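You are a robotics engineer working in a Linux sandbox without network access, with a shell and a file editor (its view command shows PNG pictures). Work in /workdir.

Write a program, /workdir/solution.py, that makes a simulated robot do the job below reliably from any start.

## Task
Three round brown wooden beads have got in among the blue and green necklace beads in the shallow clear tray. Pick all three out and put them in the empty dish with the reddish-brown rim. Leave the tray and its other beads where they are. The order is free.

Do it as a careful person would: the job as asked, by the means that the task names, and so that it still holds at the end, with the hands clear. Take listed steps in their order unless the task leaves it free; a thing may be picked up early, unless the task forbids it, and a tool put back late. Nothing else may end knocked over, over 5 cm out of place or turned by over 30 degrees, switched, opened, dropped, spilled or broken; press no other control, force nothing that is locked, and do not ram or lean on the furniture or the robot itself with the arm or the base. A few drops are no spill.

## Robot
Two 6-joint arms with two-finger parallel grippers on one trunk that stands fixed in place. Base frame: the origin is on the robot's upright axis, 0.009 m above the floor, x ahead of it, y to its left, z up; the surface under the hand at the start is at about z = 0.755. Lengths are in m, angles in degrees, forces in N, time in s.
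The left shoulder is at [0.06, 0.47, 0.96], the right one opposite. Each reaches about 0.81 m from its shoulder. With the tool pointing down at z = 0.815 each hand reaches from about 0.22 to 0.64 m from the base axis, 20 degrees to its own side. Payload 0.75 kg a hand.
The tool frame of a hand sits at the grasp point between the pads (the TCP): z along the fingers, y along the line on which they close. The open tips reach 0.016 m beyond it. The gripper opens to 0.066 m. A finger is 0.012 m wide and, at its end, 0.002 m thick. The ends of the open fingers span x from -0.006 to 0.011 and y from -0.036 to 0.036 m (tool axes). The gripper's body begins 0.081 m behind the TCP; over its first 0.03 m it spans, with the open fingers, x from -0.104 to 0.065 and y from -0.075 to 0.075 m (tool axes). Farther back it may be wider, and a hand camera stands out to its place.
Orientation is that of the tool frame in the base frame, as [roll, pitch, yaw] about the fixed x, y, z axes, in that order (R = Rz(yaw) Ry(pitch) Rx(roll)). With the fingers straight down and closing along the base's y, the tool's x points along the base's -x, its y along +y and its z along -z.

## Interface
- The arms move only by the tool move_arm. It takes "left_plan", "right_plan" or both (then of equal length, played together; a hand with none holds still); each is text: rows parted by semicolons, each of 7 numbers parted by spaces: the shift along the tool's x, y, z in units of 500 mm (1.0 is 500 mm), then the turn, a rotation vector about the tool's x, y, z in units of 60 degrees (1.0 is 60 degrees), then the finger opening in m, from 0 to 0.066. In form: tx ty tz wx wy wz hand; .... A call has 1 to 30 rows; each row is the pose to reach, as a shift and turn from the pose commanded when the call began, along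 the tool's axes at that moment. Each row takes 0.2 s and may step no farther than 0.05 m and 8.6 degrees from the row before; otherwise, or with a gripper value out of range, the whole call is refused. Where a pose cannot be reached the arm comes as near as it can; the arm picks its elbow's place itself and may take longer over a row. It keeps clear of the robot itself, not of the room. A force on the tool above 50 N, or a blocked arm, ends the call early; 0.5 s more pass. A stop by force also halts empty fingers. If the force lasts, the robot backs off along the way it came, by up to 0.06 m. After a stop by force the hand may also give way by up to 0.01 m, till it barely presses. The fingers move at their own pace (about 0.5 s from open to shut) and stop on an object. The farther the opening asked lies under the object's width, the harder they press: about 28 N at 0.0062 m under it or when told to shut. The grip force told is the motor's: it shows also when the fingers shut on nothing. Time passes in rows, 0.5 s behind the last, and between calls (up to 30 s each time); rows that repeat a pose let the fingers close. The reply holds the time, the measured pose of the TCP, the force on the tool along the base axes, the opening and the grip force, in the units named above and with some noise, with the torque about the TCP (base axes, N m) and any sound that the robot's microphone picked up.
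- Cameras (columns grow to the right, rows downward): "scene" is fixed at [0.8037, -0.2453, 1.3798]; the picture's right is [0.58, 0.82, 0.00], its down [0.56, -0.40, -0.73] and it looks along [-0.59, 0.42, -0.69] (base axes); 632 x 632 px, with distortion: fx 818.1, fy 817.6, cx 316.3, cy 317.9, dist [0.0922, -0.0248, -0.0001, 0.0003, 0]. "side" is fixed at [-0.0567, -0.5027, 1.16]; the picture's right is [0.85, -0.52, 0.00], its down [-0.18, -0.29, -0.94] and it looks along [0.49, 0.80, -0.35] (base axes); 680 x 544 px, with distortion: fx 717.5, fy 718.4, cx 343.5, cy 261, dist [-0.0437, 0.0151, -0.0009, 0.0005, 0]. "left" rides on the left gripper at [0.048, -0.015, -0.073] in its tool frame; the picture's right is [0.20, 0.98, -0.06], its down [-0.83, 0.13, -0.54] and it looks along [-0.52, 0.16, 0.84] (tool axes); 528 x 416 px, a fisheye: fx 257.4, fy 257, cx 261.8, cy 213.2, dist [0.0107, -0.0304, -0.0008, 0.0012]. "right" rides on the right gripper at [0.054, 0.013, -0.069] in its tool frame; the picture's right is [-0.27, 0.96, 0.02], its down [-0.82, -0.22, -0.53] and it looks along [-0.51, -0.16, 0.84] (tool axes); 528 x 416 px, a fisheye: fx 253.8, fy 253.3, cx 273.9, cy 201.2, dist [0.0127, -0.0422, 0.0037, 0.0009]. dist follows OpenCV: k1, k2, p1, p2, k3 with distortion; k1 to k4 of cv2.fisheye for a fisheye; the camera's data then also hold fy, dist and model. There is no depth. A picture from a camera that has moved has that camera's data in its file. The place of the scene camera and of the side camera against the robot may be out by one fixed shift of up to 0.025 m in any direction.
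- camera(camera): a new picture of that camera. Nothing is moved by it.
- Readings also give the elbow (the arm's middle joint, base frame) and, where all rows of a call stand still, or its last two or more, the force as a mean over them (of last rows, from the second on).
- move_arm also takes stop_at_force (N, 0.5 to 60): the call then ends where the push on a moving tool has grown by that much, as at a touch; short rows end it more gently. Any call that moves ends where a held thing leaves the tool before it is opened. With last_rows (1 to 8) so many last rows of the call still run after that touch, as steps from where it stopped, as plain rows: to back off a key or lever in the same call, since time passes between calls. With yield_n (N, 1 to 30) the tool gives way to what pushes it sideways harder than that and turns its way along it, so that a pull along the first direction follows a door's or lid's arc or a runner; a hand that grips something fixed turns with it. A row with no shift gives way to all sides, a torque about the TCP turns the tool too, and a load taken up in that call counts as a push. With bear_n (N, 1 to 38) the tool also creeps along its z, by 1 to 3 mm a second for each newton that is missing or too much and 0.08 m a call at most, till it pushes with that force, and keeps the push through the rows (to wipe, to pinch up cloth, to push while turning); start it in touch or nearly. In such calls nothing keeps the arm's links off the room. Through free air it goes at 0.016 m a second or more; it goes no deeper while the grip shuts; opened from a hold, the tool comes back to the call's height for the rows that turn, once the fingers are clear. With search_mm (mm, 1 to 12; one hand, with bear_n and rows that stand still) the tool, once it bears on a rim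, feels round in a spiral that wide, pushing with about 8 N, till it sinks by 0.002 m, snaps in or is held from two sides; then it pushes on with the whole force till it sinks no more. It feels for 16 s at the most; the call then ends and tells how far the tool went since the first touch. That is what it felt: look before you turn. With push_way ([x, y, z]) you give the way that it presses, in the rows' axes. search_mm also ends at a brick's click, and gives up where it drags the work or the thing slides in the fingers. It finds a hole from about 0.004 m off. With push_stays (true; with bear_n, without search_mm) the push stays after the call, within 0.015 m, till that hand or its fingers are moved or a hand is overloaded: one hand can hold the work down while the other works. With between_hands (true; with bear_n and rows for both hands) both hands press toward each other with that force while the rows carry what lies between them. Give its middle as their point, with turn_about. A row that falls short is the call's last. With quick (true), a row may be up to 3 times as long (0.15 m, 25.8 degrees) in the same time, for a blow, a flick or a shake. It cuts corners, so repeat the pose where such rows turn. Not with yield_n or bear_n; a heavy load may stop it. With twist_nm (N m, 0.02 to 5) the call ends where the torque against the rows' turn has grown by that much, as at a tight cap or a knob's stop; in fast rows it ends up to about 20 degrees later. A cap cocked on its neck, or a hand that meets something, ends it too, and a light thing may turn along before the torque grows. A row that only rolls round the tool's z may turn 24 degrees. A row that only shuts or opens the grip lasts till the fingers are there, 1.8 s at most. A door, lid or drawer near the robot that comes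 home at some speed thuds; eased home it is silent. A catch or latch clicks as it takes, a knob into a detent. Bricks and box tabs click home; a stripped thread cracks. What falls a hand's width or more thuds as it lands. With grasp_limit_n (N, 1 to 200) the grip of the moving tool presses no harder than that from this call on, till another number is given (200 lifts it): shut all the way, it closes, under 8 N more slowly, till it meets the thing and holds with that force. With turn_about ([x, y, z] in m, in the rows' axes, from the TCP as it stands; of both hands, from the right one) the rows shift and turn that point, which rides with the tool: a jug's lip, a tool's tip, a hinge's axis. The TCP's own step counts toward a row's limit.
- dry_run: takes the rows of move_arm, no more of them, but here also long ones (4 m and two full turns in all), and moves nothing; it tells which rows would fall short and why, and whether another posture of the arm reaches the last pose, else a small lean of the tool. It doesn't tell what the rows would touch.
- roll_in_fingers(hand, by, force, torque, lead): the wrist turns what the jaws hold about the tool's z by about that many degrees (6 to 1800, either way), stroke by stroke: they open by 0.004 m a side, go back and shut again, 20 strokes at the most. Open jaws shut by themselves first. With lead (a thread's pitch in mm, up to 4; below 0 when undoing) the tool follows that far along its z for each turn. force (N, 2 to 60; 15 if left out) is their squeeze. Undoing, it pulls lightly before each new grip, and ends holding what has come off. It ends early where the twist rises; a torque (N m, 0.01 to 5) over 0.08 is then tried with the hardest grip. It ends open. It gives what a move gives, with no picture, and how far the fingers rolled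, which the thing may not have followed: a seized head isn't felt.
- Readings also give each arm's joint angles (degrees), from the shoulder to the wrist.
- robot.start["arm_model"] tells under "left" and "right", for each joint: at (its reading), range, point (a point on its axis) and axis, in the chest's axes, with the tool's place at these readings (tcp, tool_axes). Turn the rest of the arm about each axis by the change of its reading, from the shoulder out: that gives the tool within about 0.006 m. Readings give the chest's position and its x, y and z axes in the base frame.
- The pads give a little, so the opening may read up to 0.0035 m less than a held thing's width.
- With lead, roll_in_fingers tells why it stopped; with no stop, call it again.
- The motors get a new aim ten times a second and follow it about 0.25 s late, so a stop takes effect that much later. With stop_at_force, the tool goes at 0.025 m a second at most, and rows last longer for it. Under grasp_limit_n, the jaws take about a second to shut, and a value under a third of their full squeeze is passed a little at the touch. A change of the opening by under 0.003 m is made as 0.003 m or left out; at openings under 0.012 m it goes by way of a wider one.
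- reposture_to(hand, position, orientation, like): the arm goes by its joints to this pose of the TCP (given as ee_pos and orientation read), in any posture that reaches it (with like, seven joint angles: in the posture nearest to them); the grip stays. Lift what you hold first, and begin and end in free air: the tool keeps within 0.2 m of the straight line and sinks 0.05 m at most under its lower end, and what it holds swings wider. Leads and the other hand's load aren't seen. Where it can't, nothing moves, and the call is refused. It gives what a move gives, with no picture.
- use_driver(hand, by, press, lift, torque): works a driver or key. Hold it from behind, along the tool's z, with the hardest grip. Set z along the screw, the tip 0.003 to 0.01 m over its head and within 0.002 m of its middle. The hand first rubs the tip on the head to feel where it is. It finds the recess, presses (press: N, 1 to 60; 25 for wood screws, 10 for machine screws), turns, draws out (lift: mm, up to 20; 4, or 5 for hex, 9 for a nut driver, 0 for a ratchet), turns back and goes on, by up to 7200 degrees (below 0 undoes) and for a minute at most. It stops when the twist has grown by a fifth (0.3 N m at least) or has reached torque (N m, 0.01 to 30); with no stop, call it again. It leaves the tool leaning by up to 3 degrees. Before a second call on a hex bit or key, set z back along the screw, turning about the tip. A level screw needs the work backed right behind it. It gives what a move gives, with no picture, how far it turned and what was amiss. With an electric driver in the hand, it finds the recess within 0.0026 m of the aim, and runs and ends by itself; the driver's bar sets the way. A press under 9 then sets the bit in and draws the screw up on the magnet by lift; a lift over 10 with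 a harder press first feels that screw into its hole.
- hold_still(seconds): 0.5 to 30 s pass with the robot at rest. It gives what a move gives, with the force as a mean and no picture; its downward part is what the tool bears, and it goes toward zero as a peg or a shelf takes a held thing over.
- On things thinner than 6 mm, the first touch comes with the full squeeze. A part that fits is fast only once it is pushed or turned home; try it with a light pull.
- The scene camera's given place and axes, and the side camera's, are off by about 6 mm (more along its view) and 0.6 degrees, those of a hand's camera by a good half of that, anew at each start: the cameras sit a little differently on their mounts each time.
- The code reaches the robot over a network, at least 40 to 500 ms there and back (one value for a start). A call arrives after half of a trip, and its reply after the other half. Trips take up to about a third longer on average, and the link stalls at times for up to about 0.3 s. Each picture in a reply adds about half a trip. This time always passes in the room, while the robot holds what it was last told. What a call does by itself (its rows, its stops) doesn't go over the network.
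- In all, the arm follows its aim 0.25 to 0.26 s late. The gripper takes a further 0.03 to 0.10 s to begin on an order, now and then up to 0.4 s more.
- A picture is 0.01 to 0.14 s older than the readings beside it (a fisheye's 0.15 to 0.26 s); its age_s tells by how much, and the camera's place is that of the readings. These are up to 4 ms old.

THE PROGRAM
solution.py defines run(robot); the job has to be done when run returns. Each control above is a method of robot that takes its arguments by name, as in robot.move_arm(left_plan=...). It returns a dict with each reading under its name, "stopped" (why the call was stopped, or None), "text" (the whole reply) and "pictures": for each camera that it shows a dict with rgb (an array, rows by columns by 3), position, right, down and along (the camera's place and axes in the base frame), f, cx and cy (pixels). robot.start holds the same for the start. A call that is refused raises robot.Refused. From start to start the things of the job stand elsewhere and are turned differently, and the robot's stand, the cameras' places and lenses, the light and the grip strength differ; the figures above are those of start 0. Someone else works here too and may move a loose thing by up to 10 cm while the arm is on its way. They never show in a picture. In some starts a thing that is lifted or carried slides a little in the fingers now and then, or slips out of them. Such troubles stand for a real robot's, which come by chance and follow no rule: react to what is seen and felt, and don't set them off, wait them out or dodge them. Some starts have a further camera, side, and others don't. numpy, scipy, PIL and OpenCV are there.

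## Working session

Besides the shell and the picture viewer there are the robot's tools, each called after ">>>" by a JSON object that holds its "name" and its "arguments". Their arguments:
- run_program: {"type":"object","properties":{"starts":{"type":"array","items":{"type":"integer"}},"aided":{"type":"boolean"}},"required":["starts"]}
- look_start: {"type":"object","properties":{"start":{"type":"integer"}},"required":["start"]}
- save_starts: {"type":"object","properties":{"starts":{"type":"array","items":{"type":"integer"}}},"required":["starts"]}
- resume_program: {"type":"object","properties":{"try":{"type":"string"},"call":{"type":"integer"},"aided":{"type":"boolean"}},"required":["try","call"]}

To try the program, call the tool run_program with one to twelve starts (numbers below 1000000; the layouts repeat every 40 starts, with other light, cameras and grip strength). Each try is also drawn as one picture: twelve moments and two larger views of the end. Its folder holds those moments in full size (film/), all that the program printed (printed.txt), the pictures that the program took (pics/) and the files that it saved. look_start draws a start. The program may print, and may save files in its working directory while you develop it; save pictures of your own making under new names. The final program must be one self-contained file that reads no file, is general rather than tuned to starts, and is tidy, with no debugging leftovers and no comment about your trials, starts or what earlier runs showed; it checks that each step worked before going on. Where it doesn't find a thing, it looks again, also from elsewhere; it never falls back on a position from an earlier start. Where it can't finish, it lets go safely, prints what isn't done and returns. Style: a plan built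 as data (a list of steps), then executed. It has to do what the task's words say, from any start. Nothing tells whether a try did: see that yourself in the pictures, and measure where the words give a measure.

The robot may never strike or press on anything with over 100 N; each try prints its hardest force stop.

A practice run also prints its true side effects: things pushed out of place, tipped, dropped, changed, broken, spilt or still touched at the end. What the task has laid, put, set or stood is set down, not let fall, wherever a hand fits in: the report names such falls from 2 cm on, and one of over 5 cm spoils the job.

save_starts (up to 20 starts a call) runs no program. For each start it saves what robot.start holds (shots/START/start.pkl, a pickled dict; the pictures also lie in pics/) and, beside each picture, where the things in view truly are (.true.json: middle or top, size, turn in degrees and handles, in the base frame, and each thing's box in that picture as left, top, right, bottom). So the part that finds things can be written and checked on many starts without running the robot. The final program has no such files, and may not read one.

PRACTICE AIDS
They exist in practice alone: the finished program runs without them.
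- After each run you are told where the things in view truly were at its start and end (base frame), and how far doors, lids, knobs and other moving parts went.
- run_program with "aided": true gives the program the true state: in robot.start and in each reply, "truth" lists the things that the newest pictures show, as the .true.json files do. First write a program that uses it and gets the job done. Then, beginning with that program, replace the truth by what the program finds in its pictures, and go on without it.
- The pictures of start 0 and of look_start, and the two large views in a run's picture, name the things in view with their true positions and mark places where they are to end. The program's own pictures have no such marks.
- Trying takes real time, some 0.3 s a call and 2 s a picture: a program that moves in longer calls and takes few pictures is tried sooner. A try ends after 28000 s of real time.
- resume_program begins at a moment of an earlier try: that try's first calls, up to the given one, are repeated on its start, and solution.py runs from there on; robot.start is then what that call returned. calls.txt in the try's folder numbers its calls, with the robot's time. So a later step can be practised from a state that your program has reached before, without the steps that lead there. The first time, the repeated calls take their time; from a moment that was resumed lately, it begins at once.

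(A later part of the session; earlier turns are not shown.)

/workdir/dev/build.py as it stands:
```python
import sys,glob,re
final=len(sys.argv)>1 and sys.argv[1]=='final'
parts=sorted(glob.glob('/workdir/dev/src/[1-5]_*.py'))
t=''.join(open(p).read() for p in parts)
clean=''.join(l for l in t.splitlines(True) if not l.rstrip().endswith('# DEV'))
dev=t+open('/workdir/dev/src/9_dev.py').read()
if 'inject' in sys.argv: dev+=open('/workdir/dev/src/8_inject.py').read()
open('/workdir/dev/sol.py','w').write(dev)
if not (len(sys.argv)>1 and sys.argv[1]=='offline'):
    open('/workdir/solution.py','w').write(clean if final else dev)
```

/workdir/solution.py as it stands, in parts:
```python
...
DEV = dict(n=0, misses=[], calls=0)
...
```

```bash
cd /workdir/dev && python - <<'E'
import glob,re,numpy as np
v=lambda s:np.array(s.split(),float)
for f in sorted(glob.glob('/workdir/runs/036*/debug.txt')):
    out=[]
    for blk in open(f).read().split('== survey')[1:]:
        G=re.findall(r'grasp cost ([\d.-]+) \[(.*?)\] \[(.*?)\] open ([\d.]+)',blk); c,att,off,op=min(G,key=lambda g:float(g[0]))
        m=re.findall(r'standoff 0.0 miss \[(.*?)\]',blk)
        t=v(off)+v(m[-1]); out.append('x%.1f z%.1f n%d gap%.1f'%(t[0],t[2],len(m),float(re.search(r'gap ([\d.]+)',blk).group(1))-float(re.search(r' w ([\d.]+)',blk).group(1))))
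    print(f.split('/')[3],out)
E
python build.py final; cd ..; awk 'length>120' solution.py; grep -c DEV solution.py; python -c "import solution"; cp solution.py dev/final_037.py
```

```text
036_start47 ['x2.6 z-0.1 n1 gap-0.6', 'x1.8 z0.4 n1 gap-0.7', 'x0.2 z0.4 n1 gap-1.0']
036_start540004 ['x2.8 z0.5 n1 gap-0.9', 'x1.2 z-0.4 n1 gap-1.1', 'x1.7 z2.3 n2 gap-0.3']
036_start68012 ['x0.0 z-1.8 n1 gap-0.8', 'x0.8 z-1.0 n1 gap-0.7', 'x-1.6 z-0.2 n3 gap-0.6']
036_start700004 ['x1.4 z0.4 n1 gap-0.6', 'x1.8 z0.1 n1 gap-0.7', 'x-1.9 z2.6 n1 gap0.1']
036_start700032 ['x-0.8 z-0.2 n1 gap-1.1', 'x2.9 z0.2 n2 gap-1.3', 'x2.5 z1.5 n1 gap0.4']
036_start810009 ['x3.9 z1.0 n1 gap0.2', 'x3.9 z0.9 n1 gap0.3', 'x3.0 z0.6 n1 gap-0.3']
0
```

>>> {"name": "run_program", "arguments": {"starts": [620000,621243,622486,623729,624972,626215,627458,628701,629944,631187,632430,633673]}}

```text
start 620000: the program ran to its end; ended at 318 s after 178 calls; force stops 0; side effects: none; picture: runs/037_start620000/film.png
truly, at the start (base frame, m): wooden bead middle [0.518, 0.074, 0.765], turned -47.0 degrees; sorting dish top [0.308, 0.003, 0.759], turned -135.0 degrees; wooden bead middle [0.531, 0.112, 0.765], turned -89.0 degrees; wooden bead middle [0.562, 0.098, 0.765], turned -57.0 degrees; bead tray middle [0.527, 0.096, 0.762], turned -30.0 degrees; tare key of the scale middle [0.409, 0.364, 0.773], slid to -0.0 (shut 0.0, open 0.001); large pearl bead middle [0.512, 0.275, 0.764], turned 78.0 degrees; large pearl bead middle [0.519, 0.266, 0.764], turned 41.0 degrees; large pearl bead middle [0.516, 0.286, 0.764], turned 4.0 degrees; large pearl bead middle [0.523, 0.276, 0.764], turned -60.0 degrees; large pearl bead middle [0.52, 0.296, 0.764], turned 115.0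 degrees; large pearl bead middle [0.53, 0.267, 0.764], turned 152.0 degrees; large pearl bead middle [0.528, 0.287, 0.764], turned 41.0 degrees; pearl dish middle [0.529, 0.272, 0.767], turned -33.0 degrees; large pearl bead middle [0.537, 0.258, 0.764], turned 78.0 degrees; large pearl bead middle [0.535, 0.278, 0.764], turned -97.0 degrees
truly, at the end (base frame, m): wooden bead middle [0.304, 0.02, 0.768], turned -167.0 degrees; sorting dish top [0.31, -0.002, 0.759], turned -135.0 degrees; wooden bead middle [0.318, -0.02, 0.768], turned -163.0 degrees; wooden bead middle [0.3, -0.005, 0.768], turned -137.0 degrees; bead tray middle [0.53, 0.095, 0.762], turned -31.0 degrees; lid middle [0.457, 0.663, 0.941], turned -61.0 degrees; power key of the scale middle [0.396, 0.431, 0.773], slid to -0.0 (shut 0.0, open 0.001); tare key of the scale middle [0.409, 0.364, 0.773], slid to -0.0 (shut 0.0, open 0.001); bottle of distilled water middle [0.457, 0.663, 0.85], turned -61.0 degrees; bead scale middle [0.446, 0.406, 0.765], turned -79.0 degrees; chain-nose pliers middle [0.521, -0.494, 0.759], turned -29.0 degrees; arm of the pliers middle [0.519, -0.463, 0.759], turned to 0.0 degrees (shut 0.0, open 30.0); tweezers middle [0.561, -0.38, 0.759], turned 5.0 degrees; bead box middle [0.488, -0.269, 0.769], turned -95.0 degrees; small crystal bead middle [0.462, -0.242, 0.758], turned 127.0 degrees; start key of the ultrasonic cleaner middle [0.65, 0.546, 0.862], slid to -0.0 (shut 0.0, open 0.002)
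truly, parts that move: tare key of the scale slides from 0 (shut) to 1 (open) mm: -0 at the start, -0 to -0 on the way, -0 at the end; power key of the scale slides from 0 (shut) to 1 (open) mm: -0 at the start, -0 to -0 on the way, -0 at the end; start key of the ultrasonic cleaner slides from 0 (shut) to 2 (open) mm: -0 at the start, -0 to -0 on the way, -0 at the end; arm of the pliers turns from 0 (shut) to 30 (open) degrees: 0 at the start, 0 to 0 on the way, 0 at the end
Done: all three wooden beads lie in the dish.

start 621243: the program ran to its end; ended at 285 s after 158 calls; force stops 0; side effects: none; picture: runs/037_start621243/film.png
truly, at the start (base frame, m): wooden bead middle [0.512, 0.159, 0.721], turned 28.0 degrees; sorting dish top [0.279, -0.062, 0.716], turned -66.0 degrees; wooden bead middle [0.474, 0.172, 0.721], turned -63.0 degrees; wooden bead middle [0.482, 0.195, 0.721], turned 142.0 degrees; bead tray middle [0.49, 0.168, 0.719], turned 59.0 degrees; sorting dish middle [0.279, -0.062, 0.724], turned -66.0 degrees; large pearl bead middle [0.434, 0.334, 0.721], turned 61.0 degrees; large pearl bead middle [0.423, 0.331, 0.721], turned -50.0 degrees; large pearl bead middle [0.431, 0.323, 0.721], turned -13.0 degrees; large pearl bead middle [0.442, 0.325, 0.721], turned 135.0 degrees; large pearl bead middle [0.42, 0.32, 0.721], turned -114.0 degrees; large pearl bead middle [0.412, 0.328, 0.721], turned 24.0 degrees; large pearl bead middle [0.439, 0.314, 0.721], turned -50.0 degrees; large pearl bead middle [0.428, 0.312, 0.721], turned -151.0 degrees; large pearl bead middle [0.409, 0.317, 0.721], turned -13.0 degrees; large pearl bead middle [0.417, 0.309, 0.721], turned 98.0 degrees
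truly, at the end (base frame, m): wooden bead middle [0.291, -0.051, 0.724], turned 0.0 degrees; sorting dish top [0.284, -0.057, 0.716], turned -66.0 degrees; wooden bead middle [0.296, -0.084, 0.724], turned -37.0 degrees; wooden bead middle [0.26, -0.068, 0.724], turned 111.0 degrees; bead tray middle [0.489, 0.168, 0.719], turned 59.0 degrees; lid middle [0.435, 0.688, 0.898], turned -72.0 degrees; power key of the scale middle [0.335, 0.45, 0.73], slid to -0.0 (shut 0.0, open 0.001); tare key of the scale middle [0.362, 0.388, 0.73], slid to -0.0 (shut 0.0, open 0.001); bead scale middle [0.389, 0.436, 0.722], turned -67.0 degrees; bottle of distilled water middle [0.435, 0.688, 0.807], turned -72.0 degrees; large pearl bead middle [0.412, 0.328, 0.721], turned 24.0 degrees; large pearl bead middle [0.423, 0.331, 0.721], turned -50.0 degrees; large pearl bead middle [0.409, 0.317, 0.721], turned -13.0 degrees; large pearl bead middle [0.434, 0.334, 0.721], turned 61.0 degrees; large pearl bead middle [0.42, 0.32, 0.721], turned -114.0 degrees; large pearl bead middle [0.431, 0.323, 0.721], turned -13.0 degrees
truly, parts that move: arm of the pliers turns from 0 (shut) to 30 (open) degrees: 0 at the start, 0 to 0 on the way, 0 at the end; power key of the scale slides from 0 (shut) to 1 (open) mm: -0 at the start, -0 to -0 on the way, -0 at the end; tare key of the scale slides from 0 (shut) to 1 (open) mm: -0 at the start, -0 to -0 on the way, -0 at the end
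Done: all three wooden beads lie in the dish.

start 622486: the program ran to its end; ended at 308 s after 162 calls; force stops 0; side effects: none; picture: runs/037_start622486/film.png
truly, at the start (base frame, m): wooden bead middle [0.399, 0.418, 0.735], turned -139.0 degrees; sorting dish top [0.359, 0.09, 0.729], turned 162.0 degrees; wooden bead middle [0.438, 0.419, 0.735], turned -27.0 degrees; wooden bead middle [0.432, 0.398, 0.735], turned 154.0 degrees; bead tray middle [0.423, 0.417, 0.733], turned -100.0 degrees; sorting dish middle [0.359, 0.09, 0.738], turned 162.0 degrees; pearl bead middle [0.505, 0.077, 0.731], turned -43.0 degrees; faceted bead middle [0.507, 0.057, 0.731], turned -16.0 degrees; pearl bead middle [0.507, 0.069, 0.731], turned -117.0 degrees; speckled bead middle [0.512, 0.083, 0.731], turned 58.0 degrees; oval bead middle [0.515, 0.064, 0.733], turned -53.0 degrees; large pearl bead middle [0.286, 0.511, 0.735], turned 96.0 degrees; large pearl bead middle [0.277, 0.518, 0.735], turned 170.0 degrees; crystal bead middle [0.514, 0.094, 0.731], turned -53.0 degrees; pearl bead middle [0.516, 0.055, 0.731], turned 31.0 degrees; large pearl bead middle [0.266, 0.513, 0.735], turned 59.0 degrees
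truly, at the end (base frame, m): wooden bead middle [0.38, 0.091, 0.738], turned 178.0 degrees; sorting dish top [0.364, 0.083, 0.729], turned 162.0 degrees; wooden bead middle [0.352, 0.071, 0.738], turned -113.0 degrees; wooden bead middle [0.344, 0.102, 0.738], turned 172.0 degrees; bead tray middle [0.421, 0.417, 0.733], turned -100.0 degrees; large pearl bead middle [0.286, 0.511, 0.735], turned 96.0 degrees; large pearl bead middle [0.277, 0.518, 0.735], turned 170.0 degrees; large pearl bead middle [0.266, 0.513, 0.735], turned 59.0 degrees; large pearl bead middle [0.288, 0.534, 0.735], turned -116.0 degrees; large pearl bead middle [0.278, 0.53, 0.735], turned -79.0 degrees; large pearl bead middle [0.267, 0.525, 0.735], turned -42.0 degrees; large pearl bead middle [0.257, 0.52, 0.735], turned 96.0 degrees; pearl dish middle [0.274, 0.523, 0.738], turned -15.0 degrees; large pearl bead middle [0.279, 0.541, 0.735], turned 22.0 degrees; large pearl bead middle [0.268, 0.536, 0.735], turned 59.0 degrees; large pearl bead middle [0.258, 0.531, 0.735], turned 22.0 degrees
Done: all three wooden beads lie in the dish.

start 623729: the program ran to its end; ended at 316 s after 174 calls; force stops 0; side effects: none; picture: runs/037_start623729/film.png
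truly, at the start (base frame, m): wooden bead middle [0.715, 0.141, 0.88], turned -2.0 degrees; sorting dish top [0.426, -0.044, 0.873], turned 155.0 degrees; wooden bead middle [0.695, 0.182, 0.88], turned 24.0 degrees; wooden bead middle [0.72, 0.195, 0.88], turned -159.0 degrees; bead tray middle [0.704, 0.166, 0.877], turned 15.0 degrees; sorting dish middle [0.426, -0.044, 0.883], turned 155.0 degrees; large pearl bead middle [0.651, 0.339, 0.88], turned 63.0 degrees; large pearl bead middle [0.657, 0.327, 0.88], turned 26.0 degrees; large pearl bead middle [0.659, 0.35, 0.88], turned -11.0 degrees; large pearl bead middle [0.664, 0.338, 0.88], turned -75.0 degrees; pearl bead middle [0.579, -0.21, 0.875], turned -41.0 degrees; large pearl bead middle [0.67, 0.326, 0.88], turned 137.0 degrees; large pearl bead middle [0.674, 0.314, 0.88], turned 63.0 degrees; speckled bead middle [0.587, -0.202, 0.876], turned 60.0 degrees; pearl dish middle [0.67, 0.332, 0.883], turned -48.0 degrees; small crystal bead middle [0.68, 0.179, 0.873], turned 15.0 degrees
truly, at the end (base frame, m): wooden bead middle [0.414, -0.032, 0.884], turned 8.0 degrees; sorting dish top [0.429, -0.049, 0.873], turned 155.0 degrees; wooden bead middle [0.419, -0.068, 0.884], turned 12.0 degrees; wooden bead middle [0.448, -0.043, 0.884], turned -138.0 degrees; bead tray middle [0.705, 0.166, 0.877], turned 15.0 degrees; tare key of the scale middle [0.568, 0.513, 0.889], slid to -0.0 (shut 0.0, open 0.002); bead scale middle [0.631, 0.511, 0.881], turned -129.0 degrees
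truly, parts that move: tare key of the scale slides from 0 (shut) to 2 (open) mm: -0 at the start, -0 to -0 on the way, -0 at the end
Done: all three wooden beads lie in the dish.

start 624972: the program ran to its end; ended at 309 s after 173 calls; force stops 0; side effects: none; picture: runs/037_start624972/film.png
truly, at the start (base frame, m): wooden bead middle [0.406, 0.036, 0.739], turned 128.0 degrees; sorting dish top [0.314, -0.133, 0.733], turned 81.0 degrees; wooden bead middle [0.406, 0.084, 0.739], turned -21.0 degrees; wooden bead middle [0.428, 0.068, 0.739], turned -31.0 degrees; bead tray middle [0.408, 0.06, 0.737], turned -14.0 degrees; sorting dish middle [0.314, -0.133, 0.742], turned 81.0 degrees; crystal bead middle [0.453, -0.209, 0.734], turned -57.0 degrees; speckled bead middle [0.451, -0.219, 0.735], turned 54.0 degrees; pearl bead middle [0.444, -0.225, 0.734], turned -47.0 degrees; faceted bead middle [0.465, -0.21, 0.735], turned -20.0 degrees; pearl bead middle [0.458, -0.215, 0.734], turned -158.0 degrees; pearl bead middle [0.451, -0.228, 0.734], turned 91.0 degrees; pearl bead middle [0.458, -0.223, 0.734], turned 128.0 degrees; pearl bead middle [0.445, -0.233, 0.734], turned -121.0 degrees; pearl bead middle [0.465, -0.219, 0.734], turned 64.0 degrees; oval bead middle [0.453, -0.239, 0.737], turned -57.0 degrees
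truly, at the end (base frame, m): wooden bead middle [0.337, -0.15, 0.742], turned 167.0 degrees; sorting dish top [0.317, -0.139, 0.733], turned 81.0 degrees; wooden bead middle [0.311, -0.139, 0.742], turned 18.0 degrees; wooden bead middle [0.31, -0.164, 0.742], turned -4.0 degrees; bead tray middle [0.408, 0.06, 0.737], turned -14.0 degrees; power key of the scale middle [0.375, 0.444, 0.747], slid to -0.0 (shut 0.0, open 0.001); lid middle [0.512, 0.659, 0.903], turned -108.0 degrees; tare key of the scale middle [0.38, 0.376, 0.747], slid to -0.0 (shut 0.0, open 0.001); bead scale middle [0.421, 0.413, 0.74], turned -86.0 degrees; bottle of distilled water middle [0.512, 0.659, 0.818], turned -108.0 degrees; large pearl bead middle [0.389, 0.273, 0.739], turned 88.0 degrees; large pearl bead middle [0.38, 0.266, 0.739], turned -23.0 degrees; large pearl bead middle [0.372, 0.258, 0.739], turned 51.0 degrees; large pearl bead middle [0.4, 0.269, 0.739], turned 162.0 degrees; large pearl bead middle [0.391, 0.262, 0.739], turned 14.0 degrees; large pearl bead middle [0.382, 0.254, 0.739], turned -87.0 degrees
truly, parts that move: power key of the scale slides from 0 (shut) to 1 (open) mm: -0 at the start, -0 to -0 on the way, -0 at the end; tare key of the scale slides from 0 (shut) to 1 (open) mm: -0 at the start, -0 to -0 on the way, -0 at the end
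Done: all three wooden beads lie in the dish.

start 626215: the program ran to its end; ended at 299 s after 155 calls; force stops 0; side effects: none; picture: runs/037_start626215/film.png
truly, at the start (base frame, m): wooden bead middle [0.408, 0.372, 0.678], turned -88.0 degrees; sorting dish top [0.343, 0.216, 0.672], turned 172.0 degrees; wooden bead middle [0.443, 0.392, 0.678], turned -60.0 degrees; wooden bead middle [0.447, 0.37, 0.678], turned -84.0 degrees; bead tray middle [0.43, 0.383, 0.676], turned -72.0 degrees; faceted bead middle [0.396, 0.405, 0.674], turned -49.0 degrees; large pearl bead middle [0.304, 0.524, 0.678], turned 57.0 degrees; large pearl bead middle [0.32, 0.54, 0.678], turned -155.0 degrees; large pearl bead middle [0.302, 0.536, 0.678], turned 131.0 degrees; large pearl bead middle [0.31, 0.544, 0.678], turned -118.0 degrees; large pearl bead middle [0.29, 0.538, 0.678], turned 20.0 degrees; pearl dish middle [0.303, 0.541, 0.68], turned -54.0 degrees; large pearl bead middle [0.318, 0.552, 0.678], turned -17.0 degrees; large pearl bead middle [0.298, 0.547, 0.678], turned -81.0 degrees; small crystal bead middle [0.428, 0.388, 0.672], turned -42.0 degrees; small crystal bead middle [0.44, 0.405, 0.672], turned -71.0 degrees
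truly, at the end (base frame, m): wooden bead middle [0.337, 0.224, 0.68], turned -144.0 degrees; sorting dish top [0.351, 0.209, 0.672], turned 172.0 degrees; wooden bead middle [0.339, 0.196, 0.68], turned -162.0 degrees; wooden bead middle [0.364, 0.216, 0.68], turned -81.0 degrees; bead tray middle [0.427, 0.382, 0.676], turned -72.0 degrees; large pearl bead middle [0.304, 0.524, 0.678], turned 57.0 degrees; large pearl bead middle [0.302, 0.536, 0.678], turned 131.0 degrees; large pearl bead middle [0.29, 0.538, 0.678], turned 20.0 degrees; large pearl bead middle [0.32, 0.54, 0.678], turned -155.0 degrees; large pearl bead middle [0.31, 0.544, 0.678], turned -118.0 degrees; large pearl bead middle [0.298, 0.547, 0.678], turned -81.0 degrees; pearl dish middle [0.303, 0.541, 0.68], turned -54.0 degrees; large pearl bead middle [0.287, 0.549, 0.678], turned 57.0 degrees; large pearl bead middle [0.318, 0.552, 0.678], turned -17.0 degrees; large pearl bead middle [0.306, 0.555, 0.678], turned 20.0 degrees; large pearl bead middle [0.295, 0.558, 0.678], turned -17.0 degrees
Done: all three wooden beads lie in the dish.

start 627458: the program ran to its end; ended at 290 s after 165 calls; force stops 0; side effects: none; picture: runs/037_start627458/film.png
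truly, at the start (base frame, m): wooden bead middle [0.446, 0.046, 0.735], turned 63.0 degrees; sorting dish top [0.279, -0.179, 0.729], turned -13.0 degrees; wooden bead middle [0.428, 0.09, 0.735], turned -141.0 degrees; wooden bead middle [0.473, 0.074, 0.735], turned -159.0 degrees; bead tray middle [0.452, 0.069, 0.732], turned -23.0 degrees; large pearl bead middle [0.494, 0.222, 0.735], turned 19.0 degrees; large pearl bead middle [0.491, 0.241, 0.735], turned -18.0 degrees; large pearl bead middle [0.499, 0.232, 0.735], turned 93.0 degrees; large pearl bead middle [0.495, 0.251, 0.735], turned 19.0 degrees; large pearl bead middle [0.503, 0.243, 0.735], turned -119.0 degrees; pearl dish middle [0.502, 0.235, 0.737], turned -92.0 degrees; large pearl bead middle [0.51, 0.234, 0.735], turned -156.0 degrees; sorting dish middle [0.279, -0.179, 0.737], turned -13.0 degrees; faceted bead middle [0.413, 0.059, 0.731], turned -1.0 degrees; tare key of the scale middle [0.399, 0.347, 0.743], slid to -0.0 (shut 0.0, open 0.001); large pearl bead middle [0.516, 0.224, 0.735], turned 167.0 degrees
truly, at the end (base frame, m): wooden bead middle [0.301, -0.177, 0.738], turned 117.0 degrees; sorting dish top [0.285, -0.176, 0.729], turned -12.0 degrees; wooden bead middle [0.257, -0.191, 0.738], turned 10.0 degrees; wooden bead middle [0.282, -0.199, 0.738], turned -131.0 degrees; bead tray middle [0.452, 0.069, 0.732], turned -23.0 degrees; lid middle [0.546, 0.586, 0.89], turned -38.0 degrees; chain-nose pliers middle [0.391, -0.464, 0.729], turned -47.0 degrees; power key of the scale middle [0.4, 0.415, 0.743], slid to -0.0 (shut 0.0, open 0.001); tweezers middle [0.349, -0.383, 0.73], turned -26.0 degrees; arm of the pliers middle [0.398, -0.439, 0.729], turned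 to 0.0 degrees (shut 0.0, open 30.0); leaf of the tweezers middle [0.345, -0.376, 0.73], turned to -0.0 degrees (shut 0.0, open 5.0); tare key of the scale middle [0.399, 0.347, 0.743], slid to -0.0 (shut 0.0, open 0.001); bead scale middle [0.443, 0.381, 0.736], turned -90.0 degrees; bottle of distilled water middle [0.546, 0.586, 0.81], turned -38.0 degrees; faceted bead middle [0.389, -0.272, 0.731], turned 21.0 degrees; polishing cloth middle [0.4, -0.663, 0.727], its own corners [[0.321, -0.584, 0.731], [0.317, -0.745, 0.726], [0.483, -0.746, 0.728], [0.482, -0.579, 0.726]], 96% lying open
truly, parts that move: tare key of the scale slides from 0 (shut) to 1 (open) mm: -0 at the start, -0 to -0 on the way, -0 at the end; arm of the pliers turns from 0 (shut) to 30 (open) degrees: 0 at the start, 0 to 0 on the way, 0 at the end; leaf of the tweezers turns from 0 (shut) to 5 (open) degrees: -0 at the start, -0 to -0 on the way, -0 at the end; power key of the scale slides from 0 (shut) to 1 (open) mm: -0 at the start, -0 to -0 on the way, -0 at the end
Done: all three wooden beads lie in the dish.

start 628701: the program ran to its end; ended at 329 s after 174 calls; force stops 0; side effects: none; picture: runs/037_start628701/film.png
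truly, at the start (base frame, m): wooden bead middle [0.553, 0.113, 0.671], turned -57.0 degrees; sorting dish top [0.247, 0.051, 0.666], turned -154.0 degrees; wooden bead middle [0.515, 0.099, 0.671], turned -64.0 degrees; wooden bead middle [0.514, 0.121, 0.671], turned -42.0 degrees; bead tray middle [0.53, 0.106, 0.669], turned 98.0 degrees; large pearl bead middle [0.383, 0.274, 0.671], turned -53.0 degrees; large pearl bead middle [0.387, 0.285, 0.671], turned 132.0 degrees; large pearl bead middle [0.378, 0.263, 0.671], turned 169.0 degrees; large pearl bead middle [0.375, 0.283, 0.671], turned -16.0 degrees; large pearl bead middle [0.371, 0.272, 0.671], turned -154.0 degrees; large pearl bead middle [0.379, 0.294, 0.671], turned 58.0 degrees; large pearl bead middle [0.364, 0.281, 0.671], turned -117.0 degrees; large pearl bead middle [0.368, 0.292, 0.671], turned -53.0 degrees; large pearl bead middle [0.36, 0.27, 0.671], turned 95.0 degrees; large pearl bead middle [0.355, 0.26, 0.671], turned 21.0 degrees; pearl dish middle [0.364, 0.274, 0.673], turned -90.0 degrees
truly, at the end (base frame, m): wooden bead middle [0.239, 0.061, 0.674], turned -135.0 degrees; sorting dish top [0.256, 0.057, 0.666], turned -154.0 degrees; wooden bead middle [0.266, 0.056, 0.674], turned -142.0 degrees; wooden bead middle [0.246, 0.03, 0.674], turned -140.0 degrees; bead tray middle [0.529, 0.107, 0.669], turned 98.0 degrees; power key of the scale middle [0.32, 0.499, 0.68], slid to -0.0 (shut 0.0, open 0.001); tare key of the scale middle [0.327, 0.43, 0.68], slid to -0.0 (shut 0.0, open 0.001); bead scale middle [0.369, 0.469, 0.673], turned -84.0 degrees; lid middle [0.409, 0.758, 0.828], turned -58.0 degrees; large pearl bead middle [0.356, 0.29, 0.671], turned 21.0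 degrees; large pearl bead middle [0.368, 0.292, 0.671], turned -53.0 degrees; large pearl bead middle [0.379, 0.294, 0.671], turned 58.0 degrees; large pearl bead middle [0.352, 0.279, 0.671], turned -16.0 degrees; large pearl bead middle [0.364, 0.281, 0.671], turned -117.0 degrees; large pearl bead middle [0.375, 0.283, 0.671], turned -16.0 degrees; large pearl bead middle [0.387, 0.285, 0.671], turned 132.0 degrees
truly, parts that move: power key of the scale slides from 0 (shut) to 1 (open) mm: -0 at the start, -0 to -0 on the way, -0 at the end; tare key of the scale slides from 0 (shut) to 1 (open) mm: -0 at the start, -0 to -0 on the way, -0 at the end
Done: all three wooden beads lie in the dish.

start 629944: the program ran to its end; ended at 294 s after 167 calls; force stops 0; side effects: none; picture: runs/037_start629944/film.png
truly, at the start (base frame, m): wooden bead middle [0.466, 0.123, 0.699], turned -43.0 degrees; sorting dish top [0.297, -0.168, 0.693], turned 177.0 degrees; wooden bead middle [0.459, 0.075, 0.699], turned -138.0 degrees; wooden bead middle [0.429, 0.089, 0.699], turned -158.0 degrees; bead tray middle [0.464, 0.099, 0.697], turned 166.0 degrees; sorting dish middle [0.297, -0.168, 0.701], turned 177.0 degrees; crystal bead middle [0.427, 0.15, 0.694], turned -128.0 degrees; speckled bead middle [0.433, 0.129, 0.696], turned 97.0 degrees; pearl bead middle [0.438, 0.135, 0.695], turned 158.0 degrees; speckled bead middle [0.444, 0.129, 0.696], turned 66.0 degrees; crystal bead middle [0.436, 0.114, 0.695], turned 162.0 degrees; beading line middle [0.507, -0.038, 0.692]; tare key of the scale middle [0.414, 0.383, 0.708], slid to -0.0 (shut 0.0, open 0.001); small crystal bead middle [0.437, 0.107, 0.693], turned -163.0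 degrees; small crystal bead middle [0.453, 0.117, 0.693], turned 156.0 degrees; small crystal bead middle [0.517, -0.048, 0.693], turned 40.0 degrees
truly, at the end (base frame, m): wooden bead middle [0.287, -0.177, 0.702], turned 36.0 degrees; sorting dish top [0.303, -0.167, 0.693], turned 176.0 degrees; wooden bead middle [0.319, -0.165, 0.701], turned -105.0 degrees; wooden bead middle [0.303, -0.146, 0.702], turned 6.0 degrees; bead tray middle [0.464, 0.098, 0.697], turned 166.0 degrees; power key of the scale middle [0.438, 0.447, 0.708], slid to -0.0 (shut 0.0, open 0.001); tare key of the scale middle [0.414, 0.383, 0.708], slid to -0.0 (shut 0.0, open 0.001); tweezers middle [0.465, -0.378, 0.694], turned -24.0 degrees; leaf of the tweezers middle [0.461, -0.371, 0.694], turned to -0.0 degrees (shut 0.0, open 5.0); bead scale middle [0.467, 0.399, 0.7], turned -111.0 degrees; lid middle [0.578, 0.68, 0.856], turned -105.0 degrees; arm of the pliers middle [0.526, -0.422, 0.694], turned to -0.0 degrees (shut 0.0, open 30.0); chain-nose pliers middle [0.557, -0.424, 0.694], turned 54.0 degrees; pearl bead middle [0.499, -0.263, 0.695], turned 13.0 degrees; pearl bead middle [0.507, -0.266, 0.695], turned -61.0 degrees; speckled bead middle [0.498, -0.254, 0.696], turned 114.0 degrees
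truly, parts that move: tare key of the scale slides from 0 (shut) to 1 (open) mm: -0 at the start, -0 to -0 on the way, -0 at the end; leaf of the tweezers turns from 0 (shut) to 5 (open) degrees: -0 at the start, -0 to -0 on the way, -0 at the end; arm of the pliers turns from 0 (shut) to 30 (open) degrees: -0 at the start, -0 to -0 on the way, -0 at the end; power key of the scale slides from 0 (shut) to 1 (open) mm: -0 at the start, -0 to -0 on the way, -0 at the end
Done: all three wooden beads lie in the dish.

start 631187: the program ran to its end; ended at 346 s after 178 calls; force stops 0; side effects: none; picture: runs/037_start631187/film.png
truly, at the start (base frame, m): wooden bead middle [0.588, -0.434, 0.779], turned 166.0 degrees; sorting dish top [0.424, -0.426, 0.773], turned -50.0 degrees; wooden bead middle [0.598, -0.473, 0.779], turned 166.0 degrees; wooden bead middle [0.576, -0.472, 0.779], turned 166.0 degrees; bead tray middle [0.593, -0.458, 0.776], turned -177.0 degrees; power key of the scale middle [0.529, -0.038, 0.787], slid to -0.0 (shut 0.0, open 0.001); tare key of the scale middle [0.527, -0.107, 0.787], slid to -0.0 (shut 0.0, open 0.001); sorting dish middle [0.424, -0.426, 0.782], turned -50.0 degrees; bead scale middle [0.573, -0.074, 0.78], turned -92.0 degrees; large pearl bead middle [0.526, -0.181, 0.779], turned 96.0 degrees; large pearl bead middle [0.519, -0.19, 0.779], turned -15.0 degrees; large pearl bead middle [0.511, -0.199, 0.779], turned 59.0 degrees; large pearl bead middle [0.538, -0.183, 0.779], turned 170.0 degrees; large pearl bead middle [0.53, -0.192, 0.779], turned 22.0 degrees; large pearl bead middle [0.522, -0.201, 0.779], turned -79.0 degrees; large pearl bead middle [0.515, -0.21, 0.779],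 turned 22.0 degrees
truly, at the end (base frame, m): wooden bead middle [0.422, -0.448, 0.782], turned 89.0 degrees; sorting dish top [0.424, -0.43, 0.773], turned -50.0 degrees; wooden bead middle [0.449, -0.422, 0.781], turned -91.0 degrees; wooden bead middle [0.412, -0.413, 0.782], turned 145.0 degrees; bead tray middle [0.593, -0.458, 0.776], turned -177.0 degrees; sorting dish middle [0.424, -0.43, 0.782], turned -50.0 degrees; crystal bead middle [0.542, -0.419, 0.773], turned -111.0 degrees; speckled bead middle [0.554, -0.438, 0.775], turned 112.0 degrees; pearl bead middle [0.557, -0.43, 0.774], turned 173.0 degrees; crystal bead middle [0.561, -0.451, 0.774], turned 179.0 degrees; beading line middle [0.559, -0.517, 0.771]; small crystal bead middle [0.564, -0.458, 0.773], turned -147.0 degrees; speckled bead middle [0.565, -0.434, 0.775], turned 83.0 degrees; small crystal bead middle [0.562, -0.531, 0.772], turned 33.0 degrees; small crystal bead middle [0.565, -0.535, 0.772], turned 57.0 degrees; small crystal bead middle [0.577, -0.443, 0.773], turned 173.0 degrees
truly, parts that move: power key of the scale slides from 0 (shut) to 1 (open) mm: -0 at the start, -0 to -0 on the way, -0 at the end; tare key of the scale slides from 0 (shut) to 1 (open) mm: -0 at the start, -0 to -0 on the way, -0 at the end
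Done: all three wooden beads lie in the dish.

start 632430: the program ran to its end; ended at 316 s after 176 calls; force stops 0; side effects: none; picture: runs/037_start632430/film.png
truly, at the start (base frame, m): wooden bead middle [0.619, 0.087, 0.862], turned -55.0 degrees; sorting dish top [0.471, 0.036, 0.856], turned 138.0 degrees; wooden bead middle [0.639, 0.126, 0.862], turned 50.0 degrees; wooden bead middle [0.667, 0.113, 0.862], turned -45.0 degrees; bead tray middle [0.633, 0.109, 0.859], turned -38.0 degrees; large pearl bead middle [0.546, 0.289, 0.862], turned -27.0 degrees; large pearl bead middle [0.545, 0.268, 0.862], turned 10.0 degrees; large pearl bead middle [0.552, 0.3, 0.862], turned 10.0 degrees; large pearl bead middle [0.552, 0.278, 0.862], turned 84.0 degrees; large pearl bead middle [0.558, 0.289, 0.862], turned -128.0 degrees; pearl dish middle [0.557, 0.281, 0.866], turned -101.0 degrees; large pearl bead middle [0.565, 0.3, 0.862], turned -64.0 degrees; large pearl bead middle [0.565, 0.278, 0.862], turned -165.0 degrees; large pearl bead middle [0.571, 0.289, 0.862], turned -27.0 degrees; large pearl bead middle [0.57, 0.266, 0.862], turned 158.0 degrees; large pearl bead middle [0.577, 0.3, 0.862], turned 47.0 degrees
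truly, at the end (base frame, m): wooden bead middle [0.465, 0.02, 0.866], turned 32.0 degrees; sorting dish top [0.473, 0.033, 0.856], turned 138.0 degrees; wooden bead middle [0.49, 0.015, 0.866], turned 1.0 degrees; wooden bead middle [0.455, 0.052, 0.865], turned -54.0 degrees; bead tray middle [0.627, 0.112, 0.859], turned -36.0 degrees; tare key of the scale middle [0.573, 0.485, 0.871], slid to -0.0 (shut 0.0, open 0.002); lid middle [0.559, 0.796, 1.046], turned -63.0 degrees; large pearl bead middle [0.552, 0.3, 0.862], turned 10.0 degrees; large pearl bead middle [0.546, 0.289, 0.862], turned -27.0 degrees; power key of the scale middle [0.607, 0.552, 0.871], slid to -0.0 (shut 0.0, open 0.002); large pearl bead middle [0.565, 0.3, 0.862], turned -64.0 degrees; large pearl bead middle [0.558, 0.289, 0.862], turned -128.0 degrees; large pearl bead middle [0.552, 0.278, 0.862], turned 84.0 degrees; large pearl bead middle [0.545, 0.268, 0.862], turned 10.0 degrees; pearl dish middle [0.557, 0.281, 0.866], turned -101.0 degrees
truly, parts that move: tare key of the scale slides from 0 (shut) to 2 (open) mm: -0 at the start, -0 to -0 on the way, -0 at the end; power key of the scale slides from 0 (shut) to 2 (open) mm: -0 at the start, -0 to -0 on the way, -0 at the end
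Done: all three wooden beads lie in the dish.

start 633673: the program ran to its end; ended at 355 s after 174 calls; force stops 0; side effects: none; picture: runs/037_start633673/film.png
truly, at the start (base frame, m): wooden bead middle [0.512, 0.164, 0.74], turned -16.0 degrees; sorting dish top [0.343, -0.13, 0.734], turned -32.0 degrees; wooden bead middle [0.493, 0.125, 0.74], turned 125.0 degrees; wooden bead middle [0.462, 0.148, 0.74], turned -174.0 degrees; bead tray middle [0.499, 0.141, 0.738], turned 142.0 degrees; sorting dish middle [0.343, -0.13, 0.742], turned -32.0 degrees; crystal bead middle [0.466, -0.185, 0.735], turned -64.0 degrees; pearl bead middle [0.453, -0.202, 0.735], turned -54.0 degrees; speckled bead middle [0.462, -0.196, 0.736], turned 47.0 degrees; pearl bead middle [0.454, -0.21, 0.735], turned -128.0 degrees; pearl bead middle [0.47, -0.193, 0.735], turned -165.0 degrees; pearl bead middle [0.461, -0.206, 0.735], turned 84.0 degrees; large pearl bead middle [0.408, 0.285, 0.74], turned -23.0 degrees; small crystal bead middle [0.481, -0.017, 0.732], turned -80.0 degrees; faceted bead middle [0.479, -0.188, 0.736], turned -27.0 degrees; pearl bead middle [0.469, -0.201, 0.735], turned 121.0 degrees
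truly, at the end (base frame, m): wooden bead middle [0.34, -0.166, 0.743], turned 67.0 degrees; sorting dish top [0.345, -0.134, 0.734], turned -32.0 degrees; wooden bead middle [0.371, -0.15, 0.743], turned 158.0 degrees; wooden bead middle [0.343, -0.129, 0.743], turned 140.0 degrees; bead tray middle [0.499, 0.141, 0.738], turned 142.0 degrees; tare key of the scale middle [0.4, 0.519, 0.75], slid to -0.0 (shut 0.0, open 0.002); power key of the scale middle [0.447, 0.576, 0.75], slid to -0.0 (shut 0.0, open 0.002); bead scale middle [0.461, 0.517, 0.742], turned -129.0 degrees; tweezers middle [0.46, -0.378, 0.735], turned 0.0 degrees; leaf of the tweezers middle [0.453, -0.373, 0.735], turned to -0.0 degrees (shut 0.0, open 5.0); arm of the pliers middle [0.495, -0.415, 0.734], turned to 0.0 degrees (shut 0.0, open 30.0); large pearl bead middle [0.421, 0.302, 0.74], turned -60.0 degrees; large pearl bead middle [0.432, 0.308, 0.74], turned -23.0 degrees; chain-nose pliers middle [0.524, -0.429, 0.734], turned 32.0 degrees; large pearl bead middle [0.408, 0.285, 0.74], turned -23.0 degrees; large pearl bead middle [0.42, 0.29, 0.74], turned 51.0 degrees
truly, parts that move: leaf of the tweezers turns from 0 (shut) to 5 (open) degrees: -0 at the start, -0 to -0 on the way, -0 at the end; arm of the pliers turns from 0 (shut) to 30 (open) degrees: 0 at the start, 0 to 0 on the way, 0 at the end; tare key of the scale slides from 0 (shut) to 2 (open) mm: -0 at the start, -0 to -0 on the way, -0 at the end; power key of the scale slides from 0 (shut) to 2 (open) mm: -0 at the start, -0 to -0 on the way, -0 at the end
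Done: all three wooden beads lie in the dish.
```

```bash
cd /workdir && cmp solution.py dev/final_037.py && echo same && python - <<'E'
import ast,re,collections
src=open('solution.py').read(); t=ast.parse(src)
words=collections.Counter(re.findall(r'[A-Za-z_]\w*',src)); names=set()
for n in ast.walk(t):
    if isinstance(n,(ast.FunctionDef,ast.ClassDef)): names.add(n.name)
    if isinstance(n,ast.Name) and isinstance(n.ctx,ast.Store): names.add(n.id)
    if isinstance(n,ast.alias): names.add(n.asname or n.name)
print('used once:',[n for n in names if words[n]<2],'| leftovers:',re.findall(r'truth|pickle|imwrite|\bopen\(|DEV',src))
E
```

```text
same
used once: ['run'] | leftovers: []
```

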